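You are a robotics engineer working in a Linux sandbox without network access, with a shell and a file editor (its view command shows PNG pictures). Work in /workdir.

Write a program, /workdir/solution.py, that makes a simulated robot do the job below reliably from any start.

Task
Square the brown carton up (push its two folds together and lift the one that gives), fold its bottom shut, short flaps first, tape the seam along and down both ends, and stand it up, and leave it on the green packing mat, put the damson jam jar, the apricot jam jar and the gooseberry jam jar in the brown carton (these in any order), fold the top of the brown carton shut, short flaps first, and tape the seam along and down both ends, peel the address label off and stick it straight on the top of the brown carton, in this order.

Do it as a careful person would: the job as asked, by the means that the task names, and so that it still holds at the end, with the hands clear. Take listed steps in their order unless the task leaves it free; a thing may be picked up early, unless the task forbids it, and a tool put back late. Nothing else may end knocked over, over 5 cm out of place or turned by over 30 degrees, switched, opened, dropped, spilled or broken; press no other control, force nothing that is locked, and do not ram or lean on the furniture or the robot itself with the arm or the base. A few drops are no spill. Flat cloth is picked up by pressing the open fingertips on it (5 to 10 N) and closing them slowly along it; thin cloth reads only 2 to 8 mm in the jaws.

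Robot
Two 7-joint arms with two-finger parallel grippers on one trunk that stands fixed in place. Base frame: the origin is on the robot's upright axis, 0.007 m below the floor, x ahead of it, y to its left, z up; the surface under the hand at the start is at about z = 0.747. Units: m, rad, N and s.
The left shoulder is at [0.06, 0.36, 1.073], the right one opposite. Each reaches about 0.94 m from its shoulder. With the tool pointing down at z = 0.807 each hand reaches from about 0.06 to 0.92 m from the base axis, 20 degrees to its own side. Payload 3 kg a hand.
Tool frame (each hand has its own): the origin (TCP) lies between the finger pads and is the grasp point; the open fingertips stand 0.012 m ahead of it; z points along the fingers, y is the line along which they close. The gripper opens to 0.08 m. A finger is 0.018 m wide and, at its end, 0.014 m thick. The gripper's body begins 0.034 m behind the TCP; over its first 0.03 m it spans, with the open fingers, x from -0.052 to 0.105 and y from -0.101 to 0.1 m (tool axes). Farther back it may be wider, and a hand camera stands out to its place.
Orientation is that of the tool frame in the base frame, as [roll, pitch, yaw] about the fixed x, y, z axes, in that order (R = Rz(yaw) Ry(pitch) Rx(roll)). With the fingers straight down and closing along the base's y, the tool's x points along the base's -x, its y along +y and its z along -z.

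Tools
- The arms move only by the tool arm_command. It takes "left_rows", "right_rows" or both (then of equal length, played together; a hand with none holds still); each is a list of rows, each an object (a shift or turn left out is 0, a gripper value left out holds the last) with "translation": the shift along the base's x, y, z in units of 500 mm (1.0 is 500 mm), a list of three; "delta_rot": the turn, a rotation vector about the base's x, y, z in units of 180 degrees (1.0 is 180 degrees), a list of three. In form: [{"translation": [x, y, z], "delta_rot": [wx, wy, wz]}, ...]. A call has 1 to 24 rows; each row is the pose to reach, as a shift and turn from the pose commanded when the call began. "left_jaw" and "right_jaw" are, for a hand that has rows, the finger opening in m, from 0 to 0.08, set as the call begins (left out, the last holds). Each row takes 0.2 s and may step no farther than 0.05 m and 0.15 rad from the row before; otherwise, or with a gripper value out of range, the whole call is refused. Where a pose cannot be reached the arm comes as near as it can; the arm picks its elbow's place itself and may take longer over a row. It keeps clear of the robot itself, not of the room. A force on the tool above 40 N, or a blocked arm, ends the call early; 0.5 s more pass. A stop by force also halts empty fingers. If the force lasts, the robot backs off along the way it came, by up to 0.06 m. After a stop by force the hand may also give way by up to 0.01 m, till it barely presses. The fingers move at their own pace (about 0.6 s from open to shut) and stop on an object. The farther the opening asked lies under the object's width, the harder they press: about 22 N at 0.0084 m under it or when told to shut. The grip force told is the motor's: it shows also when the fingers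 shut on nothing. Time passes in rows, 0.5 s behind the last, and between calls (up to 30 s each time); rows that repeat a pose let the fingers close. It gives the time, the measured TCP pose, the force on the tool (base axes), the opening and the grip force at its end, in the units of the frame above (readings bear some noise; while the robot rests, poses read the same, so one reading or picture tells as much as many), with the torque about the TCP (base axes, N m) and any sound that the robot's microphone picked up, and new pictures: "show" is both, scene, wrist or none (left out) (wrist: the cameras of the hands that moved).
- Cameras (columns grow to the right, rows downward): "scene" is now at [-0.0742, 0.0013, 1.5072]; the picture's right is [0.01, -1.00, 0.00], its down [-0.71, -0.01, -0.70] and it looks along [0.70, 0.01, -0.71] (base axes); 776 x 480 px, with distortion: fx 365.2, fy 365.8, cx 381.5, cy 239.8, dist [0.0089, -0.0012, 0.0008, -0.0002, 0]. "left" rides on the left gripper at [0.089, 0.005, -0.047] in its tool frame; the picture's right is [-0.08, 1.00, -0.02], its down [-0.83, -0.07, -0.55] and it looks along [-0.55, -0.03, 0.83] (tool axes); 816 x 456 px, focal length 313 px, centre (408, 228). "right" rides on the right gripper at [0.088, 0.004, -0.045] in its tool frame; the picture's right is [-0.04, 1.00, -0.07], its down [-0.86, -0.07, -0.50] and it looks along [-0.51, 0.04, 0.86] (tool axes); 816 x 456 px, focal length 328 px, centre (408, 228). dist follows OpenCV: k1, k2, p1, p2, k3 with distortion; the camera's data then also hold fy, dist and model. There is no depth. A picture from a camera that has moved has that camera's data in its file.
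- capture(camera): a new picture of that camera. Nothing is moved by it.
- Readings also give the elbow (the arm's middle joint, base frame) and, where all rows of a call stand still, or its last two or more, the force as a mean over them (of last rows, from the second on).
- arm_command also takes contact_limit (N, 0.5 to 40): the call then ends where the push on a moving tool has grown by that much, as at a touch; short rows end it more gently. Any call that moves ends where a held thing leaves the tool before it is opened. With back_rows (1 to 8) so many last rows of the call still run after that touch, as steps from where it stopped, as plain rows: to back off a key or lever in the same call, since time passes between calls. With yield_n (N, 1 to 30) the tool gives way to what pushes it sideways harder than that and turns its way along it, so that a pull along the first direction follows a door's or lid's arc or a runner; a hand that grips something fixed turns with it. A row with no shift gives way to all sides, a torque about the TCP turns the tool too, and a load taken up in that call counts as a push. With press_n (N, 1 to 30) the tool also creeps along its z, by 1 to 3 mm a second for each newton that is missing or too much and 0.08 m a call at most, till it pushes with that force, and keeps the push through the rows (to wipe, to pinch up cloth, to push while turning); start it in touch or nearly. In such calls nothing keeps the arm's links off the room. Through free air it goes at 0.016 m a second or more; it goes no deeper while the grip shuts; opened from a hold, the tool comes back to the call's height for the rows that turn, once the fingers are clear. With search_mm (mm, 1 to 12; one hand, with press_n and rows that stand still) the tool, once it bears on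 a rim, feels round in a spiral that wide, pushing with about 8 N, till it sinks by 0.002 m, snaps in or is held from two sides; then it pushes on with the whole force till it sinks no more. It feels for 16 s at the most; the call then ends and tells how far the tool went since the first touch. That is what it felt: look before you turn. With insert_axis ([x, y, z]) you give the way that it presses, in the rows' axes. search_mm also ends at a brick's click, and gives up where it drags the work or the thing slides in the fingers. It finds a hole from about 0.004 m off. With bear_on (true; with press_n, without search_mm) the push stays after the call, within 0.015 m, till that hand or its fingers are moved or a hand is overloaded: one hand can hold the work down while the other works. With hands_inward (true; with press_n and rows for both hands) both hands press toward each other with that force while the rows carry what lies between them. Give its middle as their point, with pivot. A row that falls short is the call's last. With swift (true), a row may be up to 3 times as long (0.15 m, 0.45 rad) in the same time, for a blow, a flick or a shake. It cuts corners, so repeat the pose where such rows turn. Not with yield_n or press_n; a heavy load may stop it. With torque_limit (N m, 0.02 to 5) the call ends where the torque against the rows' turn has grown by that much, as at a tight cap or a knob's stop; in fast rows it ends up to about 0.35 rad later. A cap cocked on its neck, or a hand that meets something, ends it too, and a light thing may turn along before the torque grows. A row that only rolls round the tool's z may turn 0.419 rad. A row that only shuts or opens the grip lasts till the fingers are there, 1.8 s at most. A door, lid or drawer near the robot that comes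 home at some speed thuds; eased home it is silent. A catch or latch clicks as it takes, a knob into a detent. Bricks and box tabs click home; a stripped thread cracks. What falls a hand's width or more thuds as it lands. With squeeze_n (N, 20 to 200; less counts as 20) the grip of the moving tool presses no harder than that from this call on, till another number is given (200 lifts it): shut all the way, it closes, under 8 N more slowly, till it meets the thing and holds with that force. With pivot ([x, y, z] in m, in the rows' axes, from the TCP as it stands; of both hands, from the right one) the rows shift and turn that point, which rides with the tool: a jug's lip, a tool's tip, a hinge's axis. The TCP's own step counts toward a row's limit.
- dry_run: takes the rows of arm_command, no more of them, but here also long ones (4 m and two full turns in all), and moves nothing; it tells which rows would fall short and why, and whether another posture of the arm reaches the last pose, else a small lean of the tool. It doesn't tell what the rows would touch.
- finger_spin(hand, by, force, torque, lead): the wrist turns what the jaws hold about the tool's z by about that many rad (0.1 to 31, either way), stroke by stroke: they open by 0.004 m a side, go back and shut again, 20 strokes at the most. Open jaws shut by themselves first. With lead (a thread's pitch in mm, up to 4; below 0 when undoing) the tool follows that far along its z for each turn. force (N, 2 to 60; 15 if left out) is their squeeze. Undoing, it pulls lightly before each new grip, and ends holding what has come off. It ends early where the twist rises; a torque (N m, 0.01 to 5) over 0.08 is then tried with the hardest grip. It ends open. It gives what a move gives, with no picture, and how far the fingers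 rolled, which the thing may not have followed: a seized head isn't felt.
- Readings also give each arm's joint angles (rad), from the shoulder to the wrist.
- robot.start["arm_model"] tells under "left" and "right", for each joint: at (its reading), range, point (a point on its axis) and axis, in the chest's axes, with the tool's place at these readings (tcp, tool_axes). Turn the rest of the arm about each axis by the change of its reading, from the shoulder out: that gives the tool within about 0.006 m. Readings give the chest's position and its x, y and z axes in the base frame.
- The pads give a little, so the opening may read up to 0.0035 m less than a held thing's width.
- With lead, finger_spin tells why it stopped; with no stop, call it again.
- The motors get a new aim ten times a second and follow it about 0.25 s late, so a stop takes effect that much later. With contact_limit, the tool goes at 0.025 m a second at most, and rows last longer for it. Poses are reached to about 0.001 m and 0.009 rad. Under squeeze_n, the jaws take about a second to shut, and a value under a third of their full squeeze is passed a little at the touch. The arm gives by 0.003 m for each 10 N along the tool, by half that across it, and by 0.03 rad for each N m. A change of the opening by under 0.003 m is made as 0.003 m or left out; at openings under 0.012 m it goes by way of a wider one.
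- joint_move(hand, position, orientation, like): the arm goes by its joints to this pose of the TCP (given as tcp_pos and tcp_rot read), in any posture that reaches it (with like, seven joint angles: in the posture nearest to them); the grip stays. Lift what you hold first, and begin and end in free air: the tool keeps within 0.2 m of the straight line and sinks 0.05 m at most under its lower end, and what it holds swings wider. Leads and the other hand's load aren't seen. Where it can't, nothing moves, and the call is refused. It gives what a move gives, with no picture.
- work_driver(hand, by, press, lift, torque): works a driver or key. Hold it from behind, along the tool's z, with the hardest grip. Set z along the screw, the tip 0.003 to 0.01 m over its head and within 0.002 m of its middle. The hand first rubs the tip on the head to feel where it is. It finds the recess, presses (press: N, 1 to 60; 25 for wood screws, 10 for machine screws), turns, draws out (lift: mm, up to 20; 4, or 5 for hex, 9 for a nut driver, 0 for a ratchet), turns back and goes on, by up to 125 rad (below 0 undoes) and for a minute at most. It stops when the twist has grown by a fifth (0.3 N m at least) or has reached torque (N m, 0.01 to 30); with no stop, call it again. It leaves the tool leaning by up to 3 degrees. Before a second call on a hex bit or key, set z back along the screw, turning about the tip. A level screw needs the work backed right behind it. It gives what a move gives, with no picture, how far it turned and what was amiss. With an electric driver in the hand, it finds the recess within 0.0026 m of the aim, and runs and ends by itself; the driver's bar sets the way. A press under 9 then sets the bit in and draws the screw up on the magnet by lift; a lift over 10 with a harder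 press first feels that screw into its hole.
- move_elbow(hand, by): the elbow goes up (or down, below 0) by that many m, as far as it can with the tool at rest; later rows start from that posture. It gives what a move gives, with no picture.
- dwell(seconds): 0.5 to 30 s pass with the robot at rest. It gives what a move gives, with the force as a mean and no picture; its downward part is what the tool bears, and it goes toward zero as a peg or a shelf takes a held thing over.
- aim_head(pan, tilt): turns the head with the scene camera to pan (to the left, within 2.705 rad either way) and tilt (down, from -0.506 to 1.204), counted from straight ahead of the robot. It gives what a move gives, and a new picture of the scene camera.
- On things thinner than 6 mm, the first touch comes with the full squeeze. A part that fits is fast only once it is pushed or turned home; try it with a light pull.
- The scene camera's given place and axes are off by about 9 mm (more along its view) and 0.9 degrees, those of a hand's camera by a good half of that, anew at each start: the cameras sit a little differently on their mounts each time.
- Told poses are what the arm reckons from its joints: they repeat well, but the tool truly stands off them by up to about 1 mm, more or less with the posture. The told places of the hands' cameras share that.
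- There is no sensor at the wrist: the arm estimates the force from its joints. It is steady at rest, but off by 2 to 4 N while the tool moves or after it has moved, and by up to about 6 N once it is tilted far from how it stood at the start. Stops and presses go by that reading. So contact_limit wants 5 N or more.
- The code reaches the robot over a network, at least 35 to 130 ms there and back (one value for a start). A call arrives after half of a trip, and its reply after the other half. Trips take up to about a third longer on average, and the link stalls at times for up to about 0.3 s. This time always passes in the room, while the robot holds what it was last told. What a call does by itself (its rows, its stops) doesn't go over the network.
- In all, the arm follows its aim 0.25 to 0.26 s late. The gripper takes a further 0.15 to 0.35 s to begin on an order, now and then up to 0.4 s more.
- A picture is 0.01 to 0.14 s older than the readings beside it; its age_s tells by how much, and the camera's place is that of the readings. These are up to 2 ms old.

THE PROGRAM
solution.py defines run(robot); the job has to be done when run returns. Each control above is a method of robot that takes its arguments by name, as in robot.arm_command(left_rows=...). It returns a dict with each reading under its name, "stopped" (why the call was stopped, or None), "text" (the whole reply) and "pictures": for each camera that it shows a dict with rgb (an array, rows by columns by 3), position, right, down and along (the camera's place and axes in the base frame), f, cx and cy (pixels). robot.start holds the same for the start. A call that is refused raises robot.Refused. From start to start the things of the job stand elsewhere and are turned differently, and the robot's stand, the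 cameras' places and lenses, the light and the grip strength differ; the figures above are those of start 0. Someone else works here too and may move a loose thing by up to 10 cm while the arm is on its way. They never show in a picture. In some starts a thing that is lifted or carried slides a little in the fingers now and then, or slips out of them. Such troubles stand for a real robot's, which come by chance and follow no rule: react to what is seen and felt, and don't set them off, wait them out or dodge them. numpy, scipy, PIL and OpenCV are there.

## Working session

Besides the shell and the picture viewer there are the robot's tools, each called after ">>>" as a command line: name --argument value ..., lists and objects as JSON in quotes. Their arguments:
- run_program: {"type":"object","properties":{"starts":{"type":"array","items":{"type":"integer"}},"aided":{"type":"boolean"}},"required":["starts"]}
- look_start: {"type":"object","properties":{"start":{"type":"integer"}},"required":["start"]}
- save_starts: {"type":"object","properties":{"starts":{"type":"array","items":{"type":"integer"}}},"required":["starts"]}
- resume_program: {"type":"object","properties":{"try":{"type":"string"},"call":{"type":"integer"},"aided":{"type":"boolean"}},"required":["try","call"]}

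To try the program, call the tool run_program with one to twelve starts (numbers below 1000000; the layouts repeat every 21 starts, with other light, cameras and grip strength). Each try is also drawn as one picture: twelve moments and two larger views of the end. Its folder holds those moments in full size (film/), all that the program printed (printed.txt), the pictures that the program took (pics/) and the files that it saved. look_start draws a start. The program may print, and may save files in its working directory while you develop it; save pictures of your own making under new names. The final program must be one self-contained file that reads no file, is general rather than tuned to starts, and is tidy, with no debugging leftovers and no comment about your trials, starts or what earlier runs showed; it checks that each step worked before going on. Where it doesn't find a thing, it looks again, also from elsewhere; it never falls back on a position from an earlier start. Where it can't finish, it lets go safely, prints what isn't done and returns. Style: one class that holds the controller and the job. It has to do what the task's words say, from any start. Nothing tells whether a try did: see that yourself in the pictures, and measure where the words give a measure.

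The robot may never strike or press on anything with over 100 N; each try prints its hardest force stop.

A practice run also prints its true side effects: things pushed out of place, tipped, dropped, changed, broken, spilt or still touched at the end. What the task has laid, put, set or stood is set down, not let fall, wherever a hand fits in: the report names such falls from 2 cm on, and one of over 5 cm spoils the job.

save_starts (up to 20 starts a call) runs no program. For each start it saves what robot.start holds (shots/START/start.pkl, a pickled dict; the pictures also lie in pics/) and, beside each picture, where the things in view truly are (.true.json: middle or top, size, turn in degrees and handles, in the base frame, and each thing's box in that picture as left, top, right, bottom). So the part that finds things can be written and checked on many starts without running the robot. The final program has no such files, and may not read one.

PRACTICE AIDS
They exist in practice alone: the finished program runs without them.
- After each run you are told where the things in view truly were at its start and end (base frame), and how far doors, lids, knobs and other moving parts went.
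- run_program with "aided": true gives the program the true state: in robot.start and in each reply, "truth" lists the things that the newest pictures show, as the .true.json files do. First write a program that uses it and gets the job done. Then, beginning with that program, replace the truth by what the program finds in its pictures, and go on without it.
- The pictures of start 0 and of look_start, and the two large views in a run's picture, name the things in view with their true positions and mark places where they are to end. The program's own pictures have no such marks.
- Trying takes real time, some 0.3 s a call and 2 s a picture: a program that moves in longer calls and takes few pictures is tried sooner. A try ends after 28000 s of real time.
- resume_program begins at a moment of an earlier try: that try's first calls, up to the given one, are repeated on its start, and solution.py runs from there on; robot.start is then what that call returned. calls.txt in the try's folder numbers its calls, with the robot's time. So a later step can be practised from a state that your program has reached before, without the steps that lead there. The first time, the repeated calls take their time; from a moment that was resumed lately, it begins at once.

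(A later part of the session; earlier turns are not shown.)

```bash
cd /workdir; sed -n 1,370p src/d_job.py
```

```text
    # ------------------------------------------------------------------ keeping track

    def tour(self, aside=0.0):
        """Pictures of the whole table, with the hands' cameras turned every way."""
        def pose(hand, x, y, z, bearing, tilt):
            return vec(x - aside, SIDE[hand] * (y + aside), z + aside), leaning(heading(SIDE[hand] * bearing * DEG), tilt)

        for hand in SIDE:
            self.swing(hand, pose(hand, 0.5, 0.42, 1.1, 180, 10))
        shots = self.look('scene', *SIDE)
        for view in ((0.56, 0.19, 1.03, 165, 0), (0.68, 0.24, 1.03, 30, -15), (0.64, 0.24, 1.08, 90, 15)):
            self.move_both(pose, view, jaw=0.08)
            shots += self.look(*SIDE)
        return shots

    def seek(self, name, find, shots=None):
        """Finds a thing in the given pictures, or else in new ones from elsewhere."""
        found = find(shots) if shots else None
        for aside in (0.0, 0.04, 0.08):
            found = found or find(self.tour(aside))
        if not found:
            raise RuntimeError(f'the {name} is not to be found')
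        return found

    def home_in(self, hand, name, find, thing, hover):
        """Hovers over a thing and follows it till it is seen where the hand expects it."""
        def is_expected(found):
            return found and np.linalg.norm(found['place'] - thing['place']) < 0.012

        for _ in range(5):
            hover(thing)
            seen = find(self.look(hand, 'scene'), near=thing['place'])
            if is_expected(seen):
                return seen
            self.shift(hand, 0.06 * Z)
            if not seen:
                self.let_go()
                seen = self.seek(name, find)
                if is_expected(seen):
                    hover(seen)
                    return seen
            thing = seen
        raise RuntimeError(f'the {name} cannot be pinned down')

    def expect(self, stance, place, yaw):
        """The carton as it would be in another stance and place."""
        return {**self.box, 'stance': stance, 'yaw': yaw, 'place': vec(*place[:2], self.table + STANCES[stance][1])}

    def inspect(self, loose=None, others=()):
        """Looks at the carton from three sides; others are the stances that it may have instead of the expected."""
        for aside in (0.0, 0.05, 0.1):
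            self.stand_by(aside=aside)
            self.move_both(self.aim.get, (), jaw=0.08)
            self.shots = self.look('scene', *SIDE)
            box = self.find_carton(self.shots, self.box, loose)
            if box['match'] < 0.55:
                guesses = [self.expect(stance, box['place'], self.box['yaw'] + quarter * np.pi / 2)
                           for stance in {self.box['stance'], *others} for quarter in (0, -1, 1)]
                box = max([box] + [self.find_carton(self.shots, guess, loose) for guess in guesses],
                          key=lambda found: found['score'])
            if box['match'] > 0.35:
                self.box = box
                return
        raise RuntimeError('the carton is not to be made out')

    def check_unmoved(self, *hands):
        """Breaks off if the table shows where the carton was."""
        walls = self.panels(self.box)[::3]
        points = (0.75 * walls + 0.25 * walls.mean(1, keepdims=True)).reshape(-1, 3)
        if self.share(self.look('scene', *hands), 0.9 * points + 0.1 * points.mean(0), ['table', 'mat']) > 0.05:
            raise InterruptedError('the carton has moved')

    def attempt(self, action, *arguments):
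        try:
            action(*arguments)
            return True
        except InterruptedError:
            self.let_go()
            return False

    def achieve(self, action, done, tries=3, **expected):
        """Repeats an action on the carton, with a look after each time, till it has worked."""
        for _ in range(tries):
            if done():
                return True
            self.attempt(action)
            self.inspect(**expected)
        return done()

    @staticmethod
    def require(fact, failure):
        if not fact:
            raise RuntimeError(failure)

    def is_at(self, goal, distance, angle):
        return (np.linalg.norm((self.box['place'] - goal['place'])[:2]) < distance
                and abs(wrap(self.box['yaw'] - goal['yaw'])) < angle * DEG)

    def ahead_and_left(self):
        return turn(Z, self.box['yaw']).T[:2]

    # ------------------------------------------------------------------ making room

    def survey(self):
        """Finds everything, and chooses where to square the carton (bay), work on it (bench) and keep the jars."""
        self.box = self.seek('carton', self.find_flat_carton)
        shots = self.overview[0]
        self.balance(shots)
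        self.mat = self.seek('mat', self.find_mat, shots)
        self.gun = self.seek('tape gun', self.find_gun, shots)
        self.label = self.seek('label', self.find_label, shots)
        for kind, name in LIDS.items():
            self.jars[kind] = self.seek(name + ' jar', partial(self.find_jar, kind=kind), shots)
        self.plan(shots)

    def plan(self, shots):
        feeder = posed(self.label, np.vstack([border(0.12, 0.12) + 0.04 * X, border(*LABEL[:2])]))
        roll = np.vstack(self.gun_shape(self.gun)[0][0][::2])
        handle = posed(self.gun, grid(np.linspace(-0.188, -0.06, 6), (-0.037, -0.017), [0]))
        hands, cameras = ((-0.118, 0.118), (-0.28, 0.16)), ((-0.035, 0.035), (-0.37, 0.23))
        x, y, _ = self.mat['place']

        def merit(bay):
            room = min(clearance(np.vstack([feeder, roll]), bay, hands, cameras).min(),
                       clearance(handle, bay, hands).min(), 0.02)
            return (room + 0.1 * min(clearance(handle, bay, cameras).min(), 0.01) - 0.03 * abs(bay['yaw'])
                    - abs(bay['place'] - 0.67 * X) @ (0.06, 0.03, 0))

        places = grid(np.arange(max(0.6, x - 0.13), x + 0.01, 0.01), y + np.arange(-0.1, 0.13, 0.01), [self.table])
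        self.bay = max(({'place': place, 'yaw': yaw} for place in places for yaw in np.arange(-12, 13, 4) * DEG), key=merit)
        easiest = vec(0.66, min(-0.06, 0.66 - x, feeder[:, 1].min() - 0.215), self.table)
        on_mat = np.clip((easiest - self.mat['place']) @ turn(Z, self.mat['yaw']), (-0.043, -0.1, 0), (0.043, 0.1, 0))
        self.bench = {'place': posed(self.mat, on_mat), 'yaw': 0.0}

        spots = posed(self.mat, grid(np.arange(-0.15, 0.1, 0.01), np.arange(-0.615, -0.35, 0.01), [0]))
        bare = self.share(shots, (spots[:, None] + ring(0.05, [0], 8))[:, :, None], ['table']).min(1)
        room = np.min([clearance(spots, self.gun, ((-0.19, 0.125), (-0.075, 0.055)), ((-0.135, -0.04), (-0.13, 0.075))),
                       clearance(spots, self.bay, hands, cameras), 0.8 - np.hypot(*(spots - SHOULDER).T[:2]),
                       *[np.hypot(*(spots - jar['place']).T[:2]) - 0.03 for jar in self.jars.values()]], axis=0)
        for kind in LIDS:
            self.spots[kind] = spots[np.argmax(np.minimum(room, 0.05) + 0.1 * np.minimum(bare, 0.25)
                                               - spots @ (0.01, 0.02, 0))]
            room[np.linalg.norm(spots - self.spots[kind], axis=1) < 0.078] = -1

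    def lift_jar(self, kind, height):
        """Takes a jar by its lid with the right hand; returns the tool's axes."""
        def grip_pose(jar, above):
            reach = (jar['place'] - SHOULDER) * (1, 1, 0)
            lack = np.linalg.norm(reach) - 0.75
            axes = leaning(unit(reach), -280 * lack) if lack > 0.02 else leaning(-unit(reach), 0)
            return vec(*jar['place'][:2], self.table + height) - above * axes[:, 2], axes

        def hover(jar):
            self.swing('right', grip_pose(jar, 0.16))
            self.move('right', grip_pose(jar, 0.05), jaw=0.062)

        find = partial(self.find_jar, kind=kind)
        jar = self.jars[kind] = self.home_in('right', LIDS[kind] + ' jar', find, self.jars[kind], hover)
        self.move('right', moved(grip_pose(jar, 0), 0.025 * Z), grip_pose(jar, 0), step=0.012)
        self.grasp('right', 0.034, 0.056)
        self.shift('right', 0.03 * Z, step=0.006)
        self.move('right', grip_pose(jar, 0.1), step=0.02)
        return self.aim['right'][1]

    def park_jar(self, kind):
        height, spot = JAR - 0.004, self.spots[kind]
        axes = self.lift_jar(kind, height)
        down = vec(*spot[:2], self.table + height), axes
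        self.move('right', moved(down, 0.085 * Z), moved(down, 0.012 * Z), step=0.025)
        self.jars[kind] = {'place': spot + JAR * Z}
        self.move('right', down, step=0.004)
        self.grip('right', 0.062)
        self.shift('right', 0.13 * Z)

    def make_room(self):
        self.survey()
        for kind in sorted(LIDS, key=lambda lid: np.linalg.norm(self.jars[lid]['place'] - SHOULDER)):
            self.require(any(self.attempt(self.park_jar, kind) for _ in range(4)), 'a jar is in the way')
        self.inspect()
        self.achieve(self.drag, lambda: self.is_at(self.bay, 0.008, 4), tries=6)
        self.require(self.is_at(self.bay, 0.02, 12), 'the flat carton will not slide')

    def drag(self):
        """Slides the flat carton toward the bay under the fingertips; circling helps it to follow a wide turn."""
        hand = 'left' if max(posed(thing, -0.06 * Y)[1] for thing in (self.box, self.bay)) > 0.03 else 'right'
        twist = np.clip(wrap(self.bay['yaw'] - self.box['yaw']), -1.6, 1.6)
        bearing = (wrap(self.box['yaw'] + twist / 2 - SIDE[hand] * 0.6, np.pi) + SIDE[hand] * (np.pi / 2 + 0.6)
                   - twist / 2)

        def pose(thing, share, height):
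            return posed(thing, vec(0, -0.06, height)), leaning(heading(bearing + share * twist), 0)

        self.swing(hand, pose(self.box, 0, 0.16))
        self.move(hand, pose(self.box, 0, 0.1), jaw=0.08)
        self.check_unmoved(hand)
        self.move(hand, pose(self.box, 0, 0.029), step=0.015)
        self.touch(hand, 0.02)
        height = self.aim[hand][0][2] - self.table
        circles = int(abs(twist) / (35 * DEG) + 0.8)
        way = [pose(self.bay, 0 if circles else 1.2, height)]
        way += [moved(pose(self.bay, 1.15 * k, height), 0.02 * (X - heading(2 * np.pi * circles * k)))
                for k in np.linspace(0, 1, 12 * circles + 1)[1:]]
        self.move(hand, *way, step=0.014)
        self.box = self.expect('lying', self.bay['place'], self.box['yaw'] + 0.9 * twist)
        self.shift(hand, 0.2 * Z)

    # ------------------------------------------------------------------ erecting the carton

    def fold_pose(self, hand, across, height, tilt):
        """The fingertips' inner edge beside the lying carton."""
        left = self.ahead_and_left()[1]
        point = vec(*self.box['place'][:2], self.felt.get(hand, self.table) + height) + across * left
        return tip(point, leaning(SIDE[hand] * left, tilt), -0.009)

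    def push_square(self):
        """Pushes the two folds together, lifts the right one and bends it past square, for it springs back."""
        start = max(self.box['angle'] / DEG, 2) if self.box['angle'] > 5 * DEG else 2

        def pose(hand, angle, gap=0.0, above=0.0):
            eased = min(1, angle / 34)
            slide = np.diff(np.interp((start, angle), (25, 70), (0, -0.04)))[0]
            if hand == 'left':
                across = 0.0927 + 0.006 * eased + np.interp(angle, (68, 84, 92), (0, 0.012, 0.026))
                return self.fold_pose(hand, across + slide + gap, 0.0025 + 0.005 * eased + above, 7.5 + 10.5 * eased)
            across = -0.092 - 0.007 * eased - WIDTH * np.cos(angle * DEG)
            height = 0.0045 + WIDTH * np.sin(angle * DEG) - 0.005 * eased + np.interp(angle, (100, 135), (0, 0.002))
            return self.fold_pose(hand, across + slide - gap, height + above, 4)

        self.move_both(pose, (start, 0.018, 0.11), jaw=0.05)
        self.check_unmoved(*SIDE)
        self.move_both(pose, (start, 0.018, 0.005), step=0.02)
        if not self.felt and start == 2:
            self.feel_table()
        self.move_both(pose, (start, 0.014), (start,), step=0.004)
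        self.move_both(pose, *[(angle,) for angle in np.linspace(start, max(start, 92), 46)])
        left = self.ahead_and_left()[1]
        self.shift('left', 0.01 * left, 0.02 * left + 0.1 * Z, 0.17 * left + 0.2 * Z)
        self.move('right', *[pose('right', angle) for angle in range(94, 135, 2)])
        self.wait(8)
        self.move('right', *[pose('right', angle, 0, 0.002) for angle in range(130, 99, -5)], pose('right', 96, 0, 0.012),
                  pose('right', 92, 0, 0.08))
        self.box = {**self.box, 'angle': np.pi / 2, 'place': self.box['place'] - 0.04 * (start < 45) * left}

    def feel_table(self):
        """Touches the table beside both folds, and tunes the cameras to the height found."""
        felt = {}
        for hand, across in (('right', -0.255), ('left', 0.115)):
            self.move(hand, self.fold_pose(hand, across, 0.007, 0))
            felt[hand] = self.table + 0.007 - self.touch(hand, 0.02)
        self.felt, self.table = felt, np.mean(list(felt.values()))
        self.calibrate(0.0004)
        self.box = self.expect('lying', self.box['place'], self.box['yaw'])

    def square_up(self):
        self.achieve(self.push_square, lambda: self.box['angle'] > 80 * DEG, tries=4, loose='angle')
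        self.require(self.box['angle'] > 70 * DEG, 'the carton will not open')

    def tip_up(self, stance, yaw):
        """Takes the lying carton by its upper near flap and tips it up over its far edge onto the bench."""
        ahead, left = self.ahead_and_left()
        corners = (self.panels(self.box) - vec(0, 0, self.table)) @ turn(Z, self.box['yaw'])
        depth = STANCES[stance][1]
        middle = corners[::3].mean((0, 1))
        height = corners[::3].mean(1)[:, 2].max()
        length = depth + 0.056 + (SHORT_RIM if self.box['stance'] == 'on end' else LONG_RIM)
        edge = ahead * (middle[0] + depth) + left * middle[1] + self.table * Z
        x, y, _ = self.bench['place']
        goal = vec(min(x, 0.66 - 0.3 * y * (stance == 'upright')), y, self.table)
        reach = edge - length * ahead - SHOULDER
        skew = np.clip(np.arctan2(reach[1], reach[0]) - 30 * DEG - wrap(self.box['yaw']), -0.3, 0.15)

        def pose(share, back=0.0):
            tilt = turn(Z, wrap(self.box['yaw']) * (1 - share)) @ turn(Y, share * np.pi / 2)
            pivot = edge + share * (goal - height / 2 * X - edge)
            return pivot + tilt @ vec(-length - back, 0, height), tilt @ frame(heading(skew), -Y)

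        self.swing('right', moved(pose(0, 0.03), (0.33 - height) * Z))
        self.move('right', pose(0, 0.045), jaw=0.04, step=0.03)
        self.check_unmoved('right')
        self.move('right', pose(0), step=0.015)
        self.grasp('right', 0.0015, 0.008)
        self.move('right', *[pose(share) for share in np.linspace(0.125, 1, 8)], step=0.015, swivel=0.07)
        self.box = self.expect(stance, goal, yaw)
        self.grip('right', 0.04)
        self.shift('right', 0.04 * Z, vec(-0.06, -0.04, 0.09), step=0.02)

    def slide_to(self, goal, wall):
        """Slides and turns the standing carton by the upright flap of the wall in that direction of its own frame."""
        start = dict(self.box)
        rim = 0.056 + (SHORT_RIM if wall[0] else LONG_RIM)

        def pose(share):
            yaw = start['yaw'] + share * wrap(goal['yaw'] - start['yaw'])
            place = start['place'] + share * (goal['place'] - start['place']) * (1, 1, 0)
            side = turn(Z, yaw) @ np.cross(wall, Z)
            return posed({'place': place, 'yaw': yaw}, wall * (END, FLANK, 0) + rim * Z), leaning(side, 15)

        self.move('right', moved(pose(0), 0.045 * Z), jaw=0.05)
        self.check_unmoved('right')
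        self.move('right', pose(0), step=0.015)
        self.grasp('right', 0.0015, 0.008)
        self.move('right', *[pose(share) for share in np.linspace(0.125, 1, 8)], step=0.015, swivel=0.1)
        self.box = self.expect(start['stance'], goal['place'], goal['yaw'])
        self.grip('right', 0.04)
        self.shift('right', 0.04 * Z, vec(-0.04, -0.04, 0.08), step=0.02)

    def crease_bottom_short_flaps(self):
        """Bends both short flaps deep into the inverted carton, so that they spring back to level."""
        def pose(hand, outward, height, tilt=30):
            out = SIDE[hand] * self.ahead_and_left()[0]
            axes = leaning(out, tilt, self.ahead_and_left()[1])
            return tip(self.box['place'] + out * (END + outward) + Z * (SHORT_RIM + height), axes, y=-SIDE[hand] * 0.04)

        for hand in SIDE:
            self.swing(hand, pose(hand, 0.03, 0.15))
        self.move_both(pose, (0.03, 0.1), jaw=0.08)
        self.check_unmoved(*SIDE)
        self.move_both(pose, (0.03, 0.055))
        way = [(-0.035, 0.02), (-0.03, 0), (-0.028, -0.018), (-0.024, -0.026), (-0.019, -0.03, 25)]
        self.move_both(pose, (-0.02, 0.045), *way, (-0.016, -0.031, 22.5), step=0.008)
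        self.wait(10)
        self.box['flaps'][BOTTOM, SHORT] = np.pi / 2
        self.move_both(pose, *way[::-1], (-0.035, 0.04), (0, 0.14), step=0.012)

    def flap_pose(self, hand, angle, radius, tilt, above=0.0, face=1):
        """Both fingertips on the outer (face 1) or inner face of the long flap on that hand's side."""
        out = SIDE[hand] * self.ahead_and_left()[1]
        point = self.on_flap(out, FLANK, LONG_RIM + above, angle, radius, face)
        return tip(point, leaning(out, tilt), -0.0085 * face)

    def end_flap_pose(self, hand, angle, radius, above=0.0, *, face, tilt, aside, finger):
        """One fingertip on a short flap: the near one for the left hand, the far one for the right."""
        ahead, out = SIDE[hand] * self.ahead_and_left()
        axes = leaning(out, tilt)
        point = self.on_flap(-ahead, END, SHORT_RIM + above, angle, radius, face) + aside * out
        return tip(point, axes, 0.0085, -finger * np.sign(axes[:, 1] @ ahead))

    def on_flap(self, out, distance, rim, angle, radius, face):
        cos, sin = np.cos(angle * DEG), np.sin(angle * DEG)
        return (self.box['place'] + out * distance + Z * rim + radius * (Z * cos - out * sin)
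                + face * BOARD / 2 * (out * cos + Z * sin))

    def crease_bottom_long_flaps(self):
        self.move_both(self.flap_pose, (-25, 0.055, 20, 0.06), jaw=0.04)
        self.check_unmoved(*SIDE)
        self.move_both(self.flap_pose, (-25, 0.055, 20))
        way = [(angle, np.interp(angle, (15, 60), (0.052, 0.045)), 20) for angle in (0, 15, 30, 45, 60, 75, 88, 95)]
        self.move_both(self.flap_pose, *way, step=0.008)
        self.wait(10)
        self.box['flaps'][BOTTOM, LONG] = 52 * DEG
        self.move_both(self.flap_pose, *way[:2:-1], (20, 0.09, 20), (0, 0.13, 20), step=0.012)

    def shut_bottom(self):
        def flaps(which):
            return self.box['flaps'][BOTTOM, which].min() / DEG

        def turn_to(goal):
            return self.achieve(lambda: self.slide_to(goal, -Y), lambda: self.is_at(goal, 0.035, 9))

        self.require(self.achieve(lambda: self.tip_up('inverted', np.pi / 2), lambda: self.box['stance'] == 'inverted',
                                  others=['lying']), 'the carton will not stand on its top flaps')
        place = np.minimum(self.bench['place'], (0.665, 1, 1))
        for _ in range(3):
            self.require(turn_to({'place': place, 'yaw': np.pi / 2}), 'the carton will not turn')
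            self.box['flaps'][BOTTOM, SHORT] = 0
            self.achieve(self.crease_bottom_short_flaps, lambda: flaps(SHORT) > 45, loose=BOTTOM)
            self.require(turn_to({'place': place + 0.01 * X, 'yaw': 2 * DEG}), 'the carton will not turn')
            if self.achieve(self.crease_bottom_long_flaps, lambda: flaps(LONG) > 35, tries=2, loose=BOTTOM):
                return
```

```bash
cd /workdir; sed -n 371,720p src/d_job.py
```

```text
        raise RuntimeError('the bottom flaps will not fold')

    def tumble(self):
        """Takes the inverted carton between both hands and lays it on its far end."""
        start, left = self.box['place'], self.ahead_and_left()[1]
        goal = self.expect('on end', vec(0.7, self.bench['place'][1]), self.box['yaw'])

        def pose(hand, gap, share, above=0.0):
            out, tilt = SIDE[hand] * left, turn(left, share * np.pi / 2)
            hold = start + share * (goal['place'] - start) + tilt @ (0.022 * Z - 0.055 * np.cross(left, Z))
            return tip(hold + (0.074 + gap) * out + above * Z, tilt @ turn(left, -38 * DEG) @ frame(-out, Z))

        for hand in SIDE:
            self.swing(hand, pose(hand, 0.07, 0, 0.16))
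        self.move_both(pose, (0.04, 0, 0.07), jaw=0.04)
        self.check_unmoved(*SIDE)
        self.move_both(pose, (0.015, 0, 0.02), (0.01, 0), step=0.02)
        self.move_both(pose, (-0.006, 0), step=0.005)
        self.move_both(pose, *[(-0.006, k, 0.008 + 0.05 * abs(np.sin(np.pi * k)) ** 0.9) for k in np.linspace(0, 1, 13)],
                       step=0.01, swivel=0.07)
        self.box = goal
        self.move_both(pose, (-0.006, 1), (0.012, 1), step=0.004)
        self.move_both(pose, (0.02, 1, 0.04), (0.08, 1, 0.17), step=0.03)

    def stand_up(self):
        def turn_over():
            if self.box['stance'] == 'inverted':
                self.tumble()
            else:
                self.tip_up('upright', 0.0)

        self.require(self.achieve(turn_over, lambda: self.box['stance'] == 'upright', tries=6,
                                  others=['inverted', 'on end', 'on its side', 'upright']), 'the carton will not stand')
        self.require(self.achieve(lambda: self.slide_to(self.bench, X), lambda: self.is_at(self.bench, 0.012, 4)),
                     'the carton will not slide onto the mat')

    # ------------------------------------------------------------------ taping

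    def gun_pose(self, gun, above=0.0):
        """The hand on the lying gun's handle, leaning back so that the handle's end is propped against it."""
        return posed(gun, HANDLE + above * vec(-0.3, 0, 1)), leaning(-heading(gun['yaw']), 17)

    def take_gun(self):
        def hover(gun):
            self.swing('right', self.gun_pose(gun, 0.16))
            self.move('right', self.gun_pose(gun, 0.1), jaw=0.08)

        self.gun = self.home_in('right', 'tape gun', self.find_gun, self.gun, hover)
        self.move('right', self.gun_pose(self.gun, 0.03), jaw=0.05, step=0.015)
        self.move('right', self.gun_pose(self.gun), step=0.006)
        self.grasp('right', 0.016, 0.028)
        self.shift('right', 0.02 * Z, step=0.005)
        self.move('right', self.gun_pose(self.gun, 0.15), step=0.015)

    def hold_of_gun(self, slip=(0, 0, 0)):
        """The gun's origin and axes in the tool frame, after it slid by (x, z) and drooped in the fingers."""
        axes = leaning(-X, 17).T @ turn(Y, slip[2])
        return axes @ (vec(slip[0], 0, slip[1]) - HANDLE), axes

    def gauge_gun(self):
        """Sees how the gun sits in the hand."""
        shots = self.look('scene', 'left')
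        place, axes = self.pose('right')
        (solids, kinds), = self.gun_shape({'place': 0 * Z, 'yaw': 0})

        def shape(state):
            origin, held = self.hold_of_gun(state['slip'])
            return [([place + (origin + solid @ held.T) @ axes.T for solid in solids], kinds)]

        seen = self.fit(shots, shape, {'slip': np.zeros(3)}, {'slip': vec(0.005, 0.003, 0.1)}, (14, 10, 6, 4, 3, 3))
        return seen['slip'] if seen['match'] > 0.15 else np.zeros(3)

    def roller_pose(self, slip, roller, axes):
        """The tool pose that puts the gun's roller there, with the gun's axes so."""
        origin, held = self.hold_of_gun(slip)
        return roller - axes @ held.T @ (origin + held @ ROLLER), axes @ held.T

    def return_gun(self):
        self.move('right', self.gun_pose(self.gun, 0.15), step=0.03, swivel=0.1)
        self.move('right', moved(self.gun_pose(self.gun), 0.03 * Z), step=0.02)
        self.move('right', self.gun_pose(self.gun), step=0.004)
        self.grip('right', 0.05)
        self.move('right', self.gun_pose(self.gun, 0.17), step=0.02)

    def lay_tape(self, end):
        """Lays tape up the far end, along the seam and down the near end while the left hand holds the flaps down.

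        Tells whether it was heard to take all the way down both ends.
        """
        ahead, left = self.ahead_and_left()
        top, slip, stuck = self.box['place'] + LID * Z, np.zeros(3), []

        def gun(along, height, pitch, aside=0.0):
            nose = ahead * np.cos(pitch * DEG) - Z * np.sin(pitch * DEG)
            return self.roller_pose(slip, top + along * ahead + height * Z - aside * left,
                                    np.column_stack([nose, np.cross(nose, left), -left]))

        def holder(along, aside, height, tilt=42, bearing=28):
            out = turn(Z, -bearing * DEG) @ -ahead
            return tip(top + along * ahead + aside * left + height * Z, leaning(out, tilt), 0.0085)

        def roll(*stages, step=0.004):
            self.move('right', *[gun(*stage) for stage in stages], step=step, swivel=0.06)

        def press_on(side, depth, pitch):
            """Presses the roller on one end, bit by bit and at last with a tap, till tape is heard to run off."""
            roll((0.126 * side - 0.003, -depth, pitch - 2), (0.121 * side - 0.002, -depth, pitch), step=0.008)
            idle = self.force('right')
            for distance in np.arange(0.115, 0.102, -0.003):
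                roll((distance * side, -depth, pitch))
                if self.heard('rip') or (self.force('right') - idle) @ ahead * side > 8:
                    break
            if not self.heard('rip'):
                roll(*[((distance + gap) * side, -depth, pitch) for gap in (0.01, 0.01, -0.005)], step=0.016)
            stuck.append(self.heard('rip'))
            roll((0.126 * side - 0.003, -depth, pitch - 2), step=0.008)

        self.move('right', gun(0.1, 0.1, 30, 0.22), step=0.025, swivel=0.1)
        slip = self.gauge_gun()
        self.swing('left', holder(-0.072, 0, 0.11))
        self.check_unmoved('left')
        self.move('left', holder(-0.072, 0, 0.045), jaw=0.07, step=0.01)
        self.move('left', holder(-0.072, 0, -0.0078), jaw=0.044, step=0.006)
        self.move('right', gun(0.13, 0.03, 72), gun(0.127, -0.015, 81), step=0.02, swivel=0.08)
        for depth in LEG[::-1]:
            press_on(1, depth - 0.001, 87)
        roll((0.12, 0.022, 78), (0.092, 0.024, 82), (0.092, 0.017, 82), step=0.008)
        self.touch('right', 0.018)
        slip[0] += self.aim['right'][0][2] - gun(0.092, 0.0065, 82)[0][2]
        roll((-0.01, 0.007, 82))
        self.box['flaps'][end] = np.pi / 2
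        self.move('left', holder(-0.08, 0, 0.04), holder(-0.06, 0.1, 0.05, 30, 70), holder(0.04, 0.055, 0.03, 25, 90),
                  jaw=0.08, step=0.02)
        self.move('left', holder(0.04, 0.05, -0.008, 25, 90), step=0.006)
        roll((-0.01, 0.006, 82), (-0.097, 0.0075, 72))
        roll((-0.1, 0.022, 70), (-0.11, 0.022, 32), (-0.129, 0.016, 30), step=0.008)
        for depth in LEG:
            press_on(-1, depth + 0.002, 32)
        roll((-0.145, -LEG[-1], 30), (-0.15, 0, 30, 0.1), (-0.1, 0.08, 30, 0.2), step=0.012)
        self.shift('left', 0.03 * Z, 0.14 * Z + 0.06 * left - 0.04 * ahead)
        return all(stuck)

    def tape_cover(self):
        """The share of the seam that shows more orange than the card to either side of it."""
        strips = posed(self.box, grid(np.linspace(-0.093, 0.093, 11), (-0.047, -0.011, 0.011, 0.047), [LID]))
        tints = [self.sample(shot, shot.hue, strips).sum(-1).reshape(-1, 4) @ vec(-0.5, 0.5, 0.5, -0.5)
                 for shot in self.shots]
        return (np.nan_to_num(tints).max(0) > 0.17).mean()

    def tape(self, end):
        for _ in range(3):
            self.require(any(self.attempt(self.take_gun) for _ in range(4)), 'the tape gun cannot be held')
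            try:
                ends_taped = self.lay_tape(end)
            except InterruptedError:
                ends_taped = False
                for hand in SIDE:
                    self.attempt(self.shift, hand, 0.05 * Z, vec(0, 0.1 * SIDE[hand], 0.14))
            if 0.012 < self.reply['right_grip_width'] < 0.03:
                self.attempt(self.return_gun)
            self.inspect()
            if ends_taped and self.tape_cover() > 0.95:
                return
        self.require(self.tape_cover() > 0.6, 'the tape does not hold')

    # ------------------------------------------------------------------ filling and shutting

    def flare_long_flaps(self):
        def pose(hand, angle, radius=0.05, above=0.0):
            return self.flap_pose(hand, angle, radius, np.interp(angle, (-90, 0), (5, 18)), above, face=-1)

        self.move_both(pose, (18, 0.055, 0.05), jaw=0.08)
        self.check_unmoved(*SIDE)
        self.move_both(pose, (18, 0.055), step=0.02)
        self.move_both(pose, *[(angle,) for angle in range(0, -106, -15)], step=0.008)
        self.wait(5)
        self.box['flaps'][TOP, LONG] = -60 * DEG
        self.move_both(pose, (-90, 0.05, 0.03), (-60, 0.05, 0.14), step=0.015)

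    def hold_far_flap(self):
        ahead, left = self.ahead_and_left()
        pose = posed(self.box, vec(END, -0.03, SHORT_RIM + 0.058)), leaning(-left, 15)
        self.move('right', moved(pose, 0.045 * Z - 0.015 * ahead), jaw=0.06)
        self.check_unmoved('right')
        self.move('right', moved(pose, -0.005 * ahead), pose, step=0.02)
        if self.box['flaps'][TOP, 1] < 25 * DEG:
            self.grasp('right', 0.0015, 0.008)

    def flare_near_flap(self):
        pose = partial(self.end_flap_pose, 'left', face=-1, tilt=10, aside=0.015, finger=-0.04)
        self.hold_far_flap()
        self.move('left', pose(-20, 0.055, 0.06), pose(14, 0.055, 0.035), pose(14, 0.055), jaw=0.08)
        self.move('left', *[pose(angle, 0.05) for angle in range(0, -106, -15)], step=0.008)
        self.wait(5)
        self.box['flaps'][TOP, 3] = -60 * DEG
        self.move('left', pose(-90, 0.05, 0.03), pose(-60, 0.05, 0.13), step=0.015)
        self.grip('right', 0.05)
        self.shift('right', vec(-0.01, 0, 0.045), vec(-0.08, -0.08, 0.11), step=0.02)

    def seat_pose(self, seat):
        return posed(self.box, vec(*seat, JAR + 2 * BOARD - LID)), leaning(-self.ahead_and_left()[0], 0)

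    def load_jar(self, kind, seat):
        down = self.seat_pose(seat)
        self.lift_jar(kind, JAR)
        self.shift('right', 0.08 * Z, step=0.025)
        self.move('right', moved(down, 0.17 * Z), moved(down, 0.11 * Z), step=0.025, swivel=0.1)
        self.move('right', moved(down, 0.01 * Z), step=0.01)
        self.move('right', down, step=0.003)
        self.grip('right', self.reply['right_grip_width'] + 0.011)
        self.shift('right', 0.05 * Z, step=0.01)

    def jar_is_in(self, kind, seat):
        self.move('right', moved(self.seat_pose(seat), 0.18 * Z))
        inside = posed(self.box, patch(LENGTH - 0.04, WIDTH - 0.04, 21) + 0.01 * Z)
        return self.agreement(self.look('right'), [(ring(0.01, [0]), [kind])], inside).max() > 0.8

    def fill(self):
        """Bends the top flaps out of the hand's way and sets the jars in."""
        for flare, which in ((self.flare_long_flaps, LONG), (self.flare_near_flap, 3)):
            self.require(self.achieve(flare, lambda: self.box['flaps'][TOP, which].max() < -40 * DEG, loose=TOP),
                         'the top flaps will not open')
        for kind, seat in zip(LIDS, ((-0.06, 0.018), (-0.002, -0.022), (0.046, 0.02))):
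            for _ in range(4):
                self.attempt(self.load_jar, kind, seat)
                is_in = self.jar_is_in(kind, seat)
                self.inspect(loose=TOP)
                if is_in:
                    break
            else:
                raise RuntimeError(f'the {LIDS[kind]} jar is not in the carton')

    def crease_top(self):
        """Folds the short flaps in and, while the far one is held down, the long flaps over them."""
        near = partial(self.end_flap_pose, 'left', face=1, tilt=20, aside=0.045, finger=-0.054)
        far = partial(self.end_flap_pose, 'right', face=1, tilt=15, aside=0.045, finger=0.04)
        rising = [(-72, 0.06), (-45, 0.056), (-20, 0.052), (0, 0.05)]
        self.hold_far_flap()
        self.move('left', near(-78, 0.085, 0.12), near(-78, 0.085), jaw=0.08)
        self.move('left', *[near(*stage) for stage in rising + [(30, 0.046), (60, 0.04), (75, 0.037), (91, 0.035)]],
                  step=0.008)
        self.grip('right', 0.08)
        self.move('right', *[far(*stage) for stage in ((0, 0.046), (20, 0.046), (45, 0.05), (70, 0.056), (82, 0.06),
                                                       (92, 0.06))], step=0.008)
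        for hand in SIDE:
            self.shift(hand, 0.06 * Z, step=0.015)
            self.move(hand, self.flap_pose(hand, -78, 0.085, 10, 0.06), self.flap_pose(hand, -78, 0.085, 10))
            self.move(hand, *[self.flap_pose(hand, angle, radius, np.interp(angle, (-70, 0), (10, 20)))
                              for angle, radius in rising + [(30, 0.048), (60, 0.045), (75, 0.045), (94, 0.045)]],
                      step=0.008)
        self.wait(10)
        self.box['flaps'][TOP] = vec(47, 88, 47, 88) * DEG
        self.move_both(self.flap_pose, (70, 0.05, 20), (40, 0.05, 20), (0, 0.05, 20, 0.05), (0, 0.05, 20, 0.12), step=0.012)

    def shut_top(self):
        def is_folded():
            return self.box['flaps'][TOP, LONG].min() > 30 * DEG and self.box['flaps'][TOP, SHORT].min() > 5 * DEG

        self.require(self.achieve(self.crease_top, is_folded, loose=TOP), 'the top flaps will not fold')
        self.box['flaps'][TOP, SHORT] = np.pi / 2

    # ------------------------------------------------------------------ labelling

    def label_pose(self, thing, along, height, slope):
        """The fingertips, one above the other, sloping down along a label's length.

        The wrist cannot bend straight up from the forearm, so the fingers point a little to one side of it.
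        """
        reach = self.label['place'] - SHOULDER * (1, -1, 1)
        off = wrap(self.label['yaw'] - np.arctan2(reach[1], reach[0]))
        side = 1 if off > -8 * DEG else -1
        fingers = heading(thing['yaw']) * np.cos(slope * DEG) - Z * np.sin(slope * DEG)
        axes = frame(fingers, heading(thing['yaw'] + side * np.pi / 2)) @ turn(Y, max(22 * DEG - side * off, 0))
        return tip(posed(thing, vec(along, 0, height)), axes)

    def peel_label(self):
        def hover(label):
            self.swing('left', self.label_pose(label, -0.06, 0.13, 35))
            self.move('left', self.label_pose(label, -0.05, 0.08, 40), jaw=0.04)

        self.label = self.home_in('left', 'label', self.find_label, self.label, hover)
        pose = partial(self.label_pose, self.label)
        self.move('left', pose(-0.07, 0.02, 30), step=0.02)
        self.move('left', pose(-0.055, 0.007, 30), pose(-0.0275, 0.004, 30), step=0.008)
        self.grip('left', 0.012)
        self.grip('left', 0, squeeze=20)
        self.move('left', pose(-0.008, 0.1, 30), step=0.003)

    def lay_label(self):
        pose = partial(self.label_pose, {**self.box, 'place': posed(self.box, vec(0, 0.035, LID))})
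        self.move('left', moved(self.aim['left'], 0.05 * Z), pose(0.008, 0.12, 50), pose(0.008, 0.075, 50),
                  step=0.015, swivel=0.07)
        self.move('left', pose(0.005, 0.056, 50), pose(-0.01, 0.038, 50), pose(-0.02, 0.021, 50), step=0.004)
        self.grip('left', 0.02)
        self.move('left', pose(-0.03, 0.03, 50), pose(-0.04, 0.05, 50), step=0.003)
        self.move('left', pose(-0.04, 0.16, 50), step=0.015)

    def find_stuck_label(self):
        marks = [(patch(0.07, 0.044, 3), ['white']), (border(0.11, 0.08), but('white'))]
        found = self.locate(self.shots, marks, 2 * LID, 0.012, np.arange(-90, 90, 12) * DEG, self.box['place'])
        label = self.fit(self.shots, self.sheet_shape(LABEL, 'white'), found, dict(place=vec(0.01, 0.01, 0), yaw=0.1),
                         (10, 6, 4, 3, 3))
        return label if label['match'] > 0.4 else None

    def stick_label(self):
        for _ in range(3):
            if self.attempt(self.peel_label):
                self.attempt(self.lay_label)
            self.inspect()
            label = self.find_stuck_label()
            if label:
                break
        else:
            raise RuntimeError('the label is not on the carton')
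        axes = leaning(self.ahead_and_left()[1], 20)
        self.move('left', tip(label['place'] + 0.03 * Z, axes), jaw=0)
        for spot in posed(label, grid((0, 0.028, -0.028), (0, 0.018, -0.018), [0])):
            self.move('left', *[tip(spot + height * Z, axes) for height in (0.008, -0.005, -0.005, 0.008)], step=0.007)
        self.shift('left', 0.14 * Z)
        self.inspect()
        label = self.find_stuck_label()
        self.require(label and abs(wrap(label['yaw'] - self.box['yaw'], np.pi)) < 10 * DEG, 'the label is askew')

    # ------------------------------------------------------------------ the job

    def steps(self):
        return [('make room', self.make_room), ('square the carton up', self.square_up),
                ('fold its bottom shut', self.shut_bottom), ('tape its bottom', partial(self.tape, BOTTOM)),
                ('stand it on the mat', self.stand_up), ('put the jars in', self.fill),
                ('fold its top shut', self.shut_top), ('tape its top', partial(self.tape, TOP)),
                ('stick the label on', self.stick_label)]

    def work(self):
        steps = self.steps()
        for index, (_, step) in enumerate(steps):
            try:
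                step()
            except (RuntimeError, InterruptedError) as trouble:
                self.let_go()
                print(f'Not done ({trouble}):', ', '.join(name for name, _ in steps[index:]))
                return
        print('The carton is packed, taped and labelled.')


def run(robot):
    Packer(robot).work()
```

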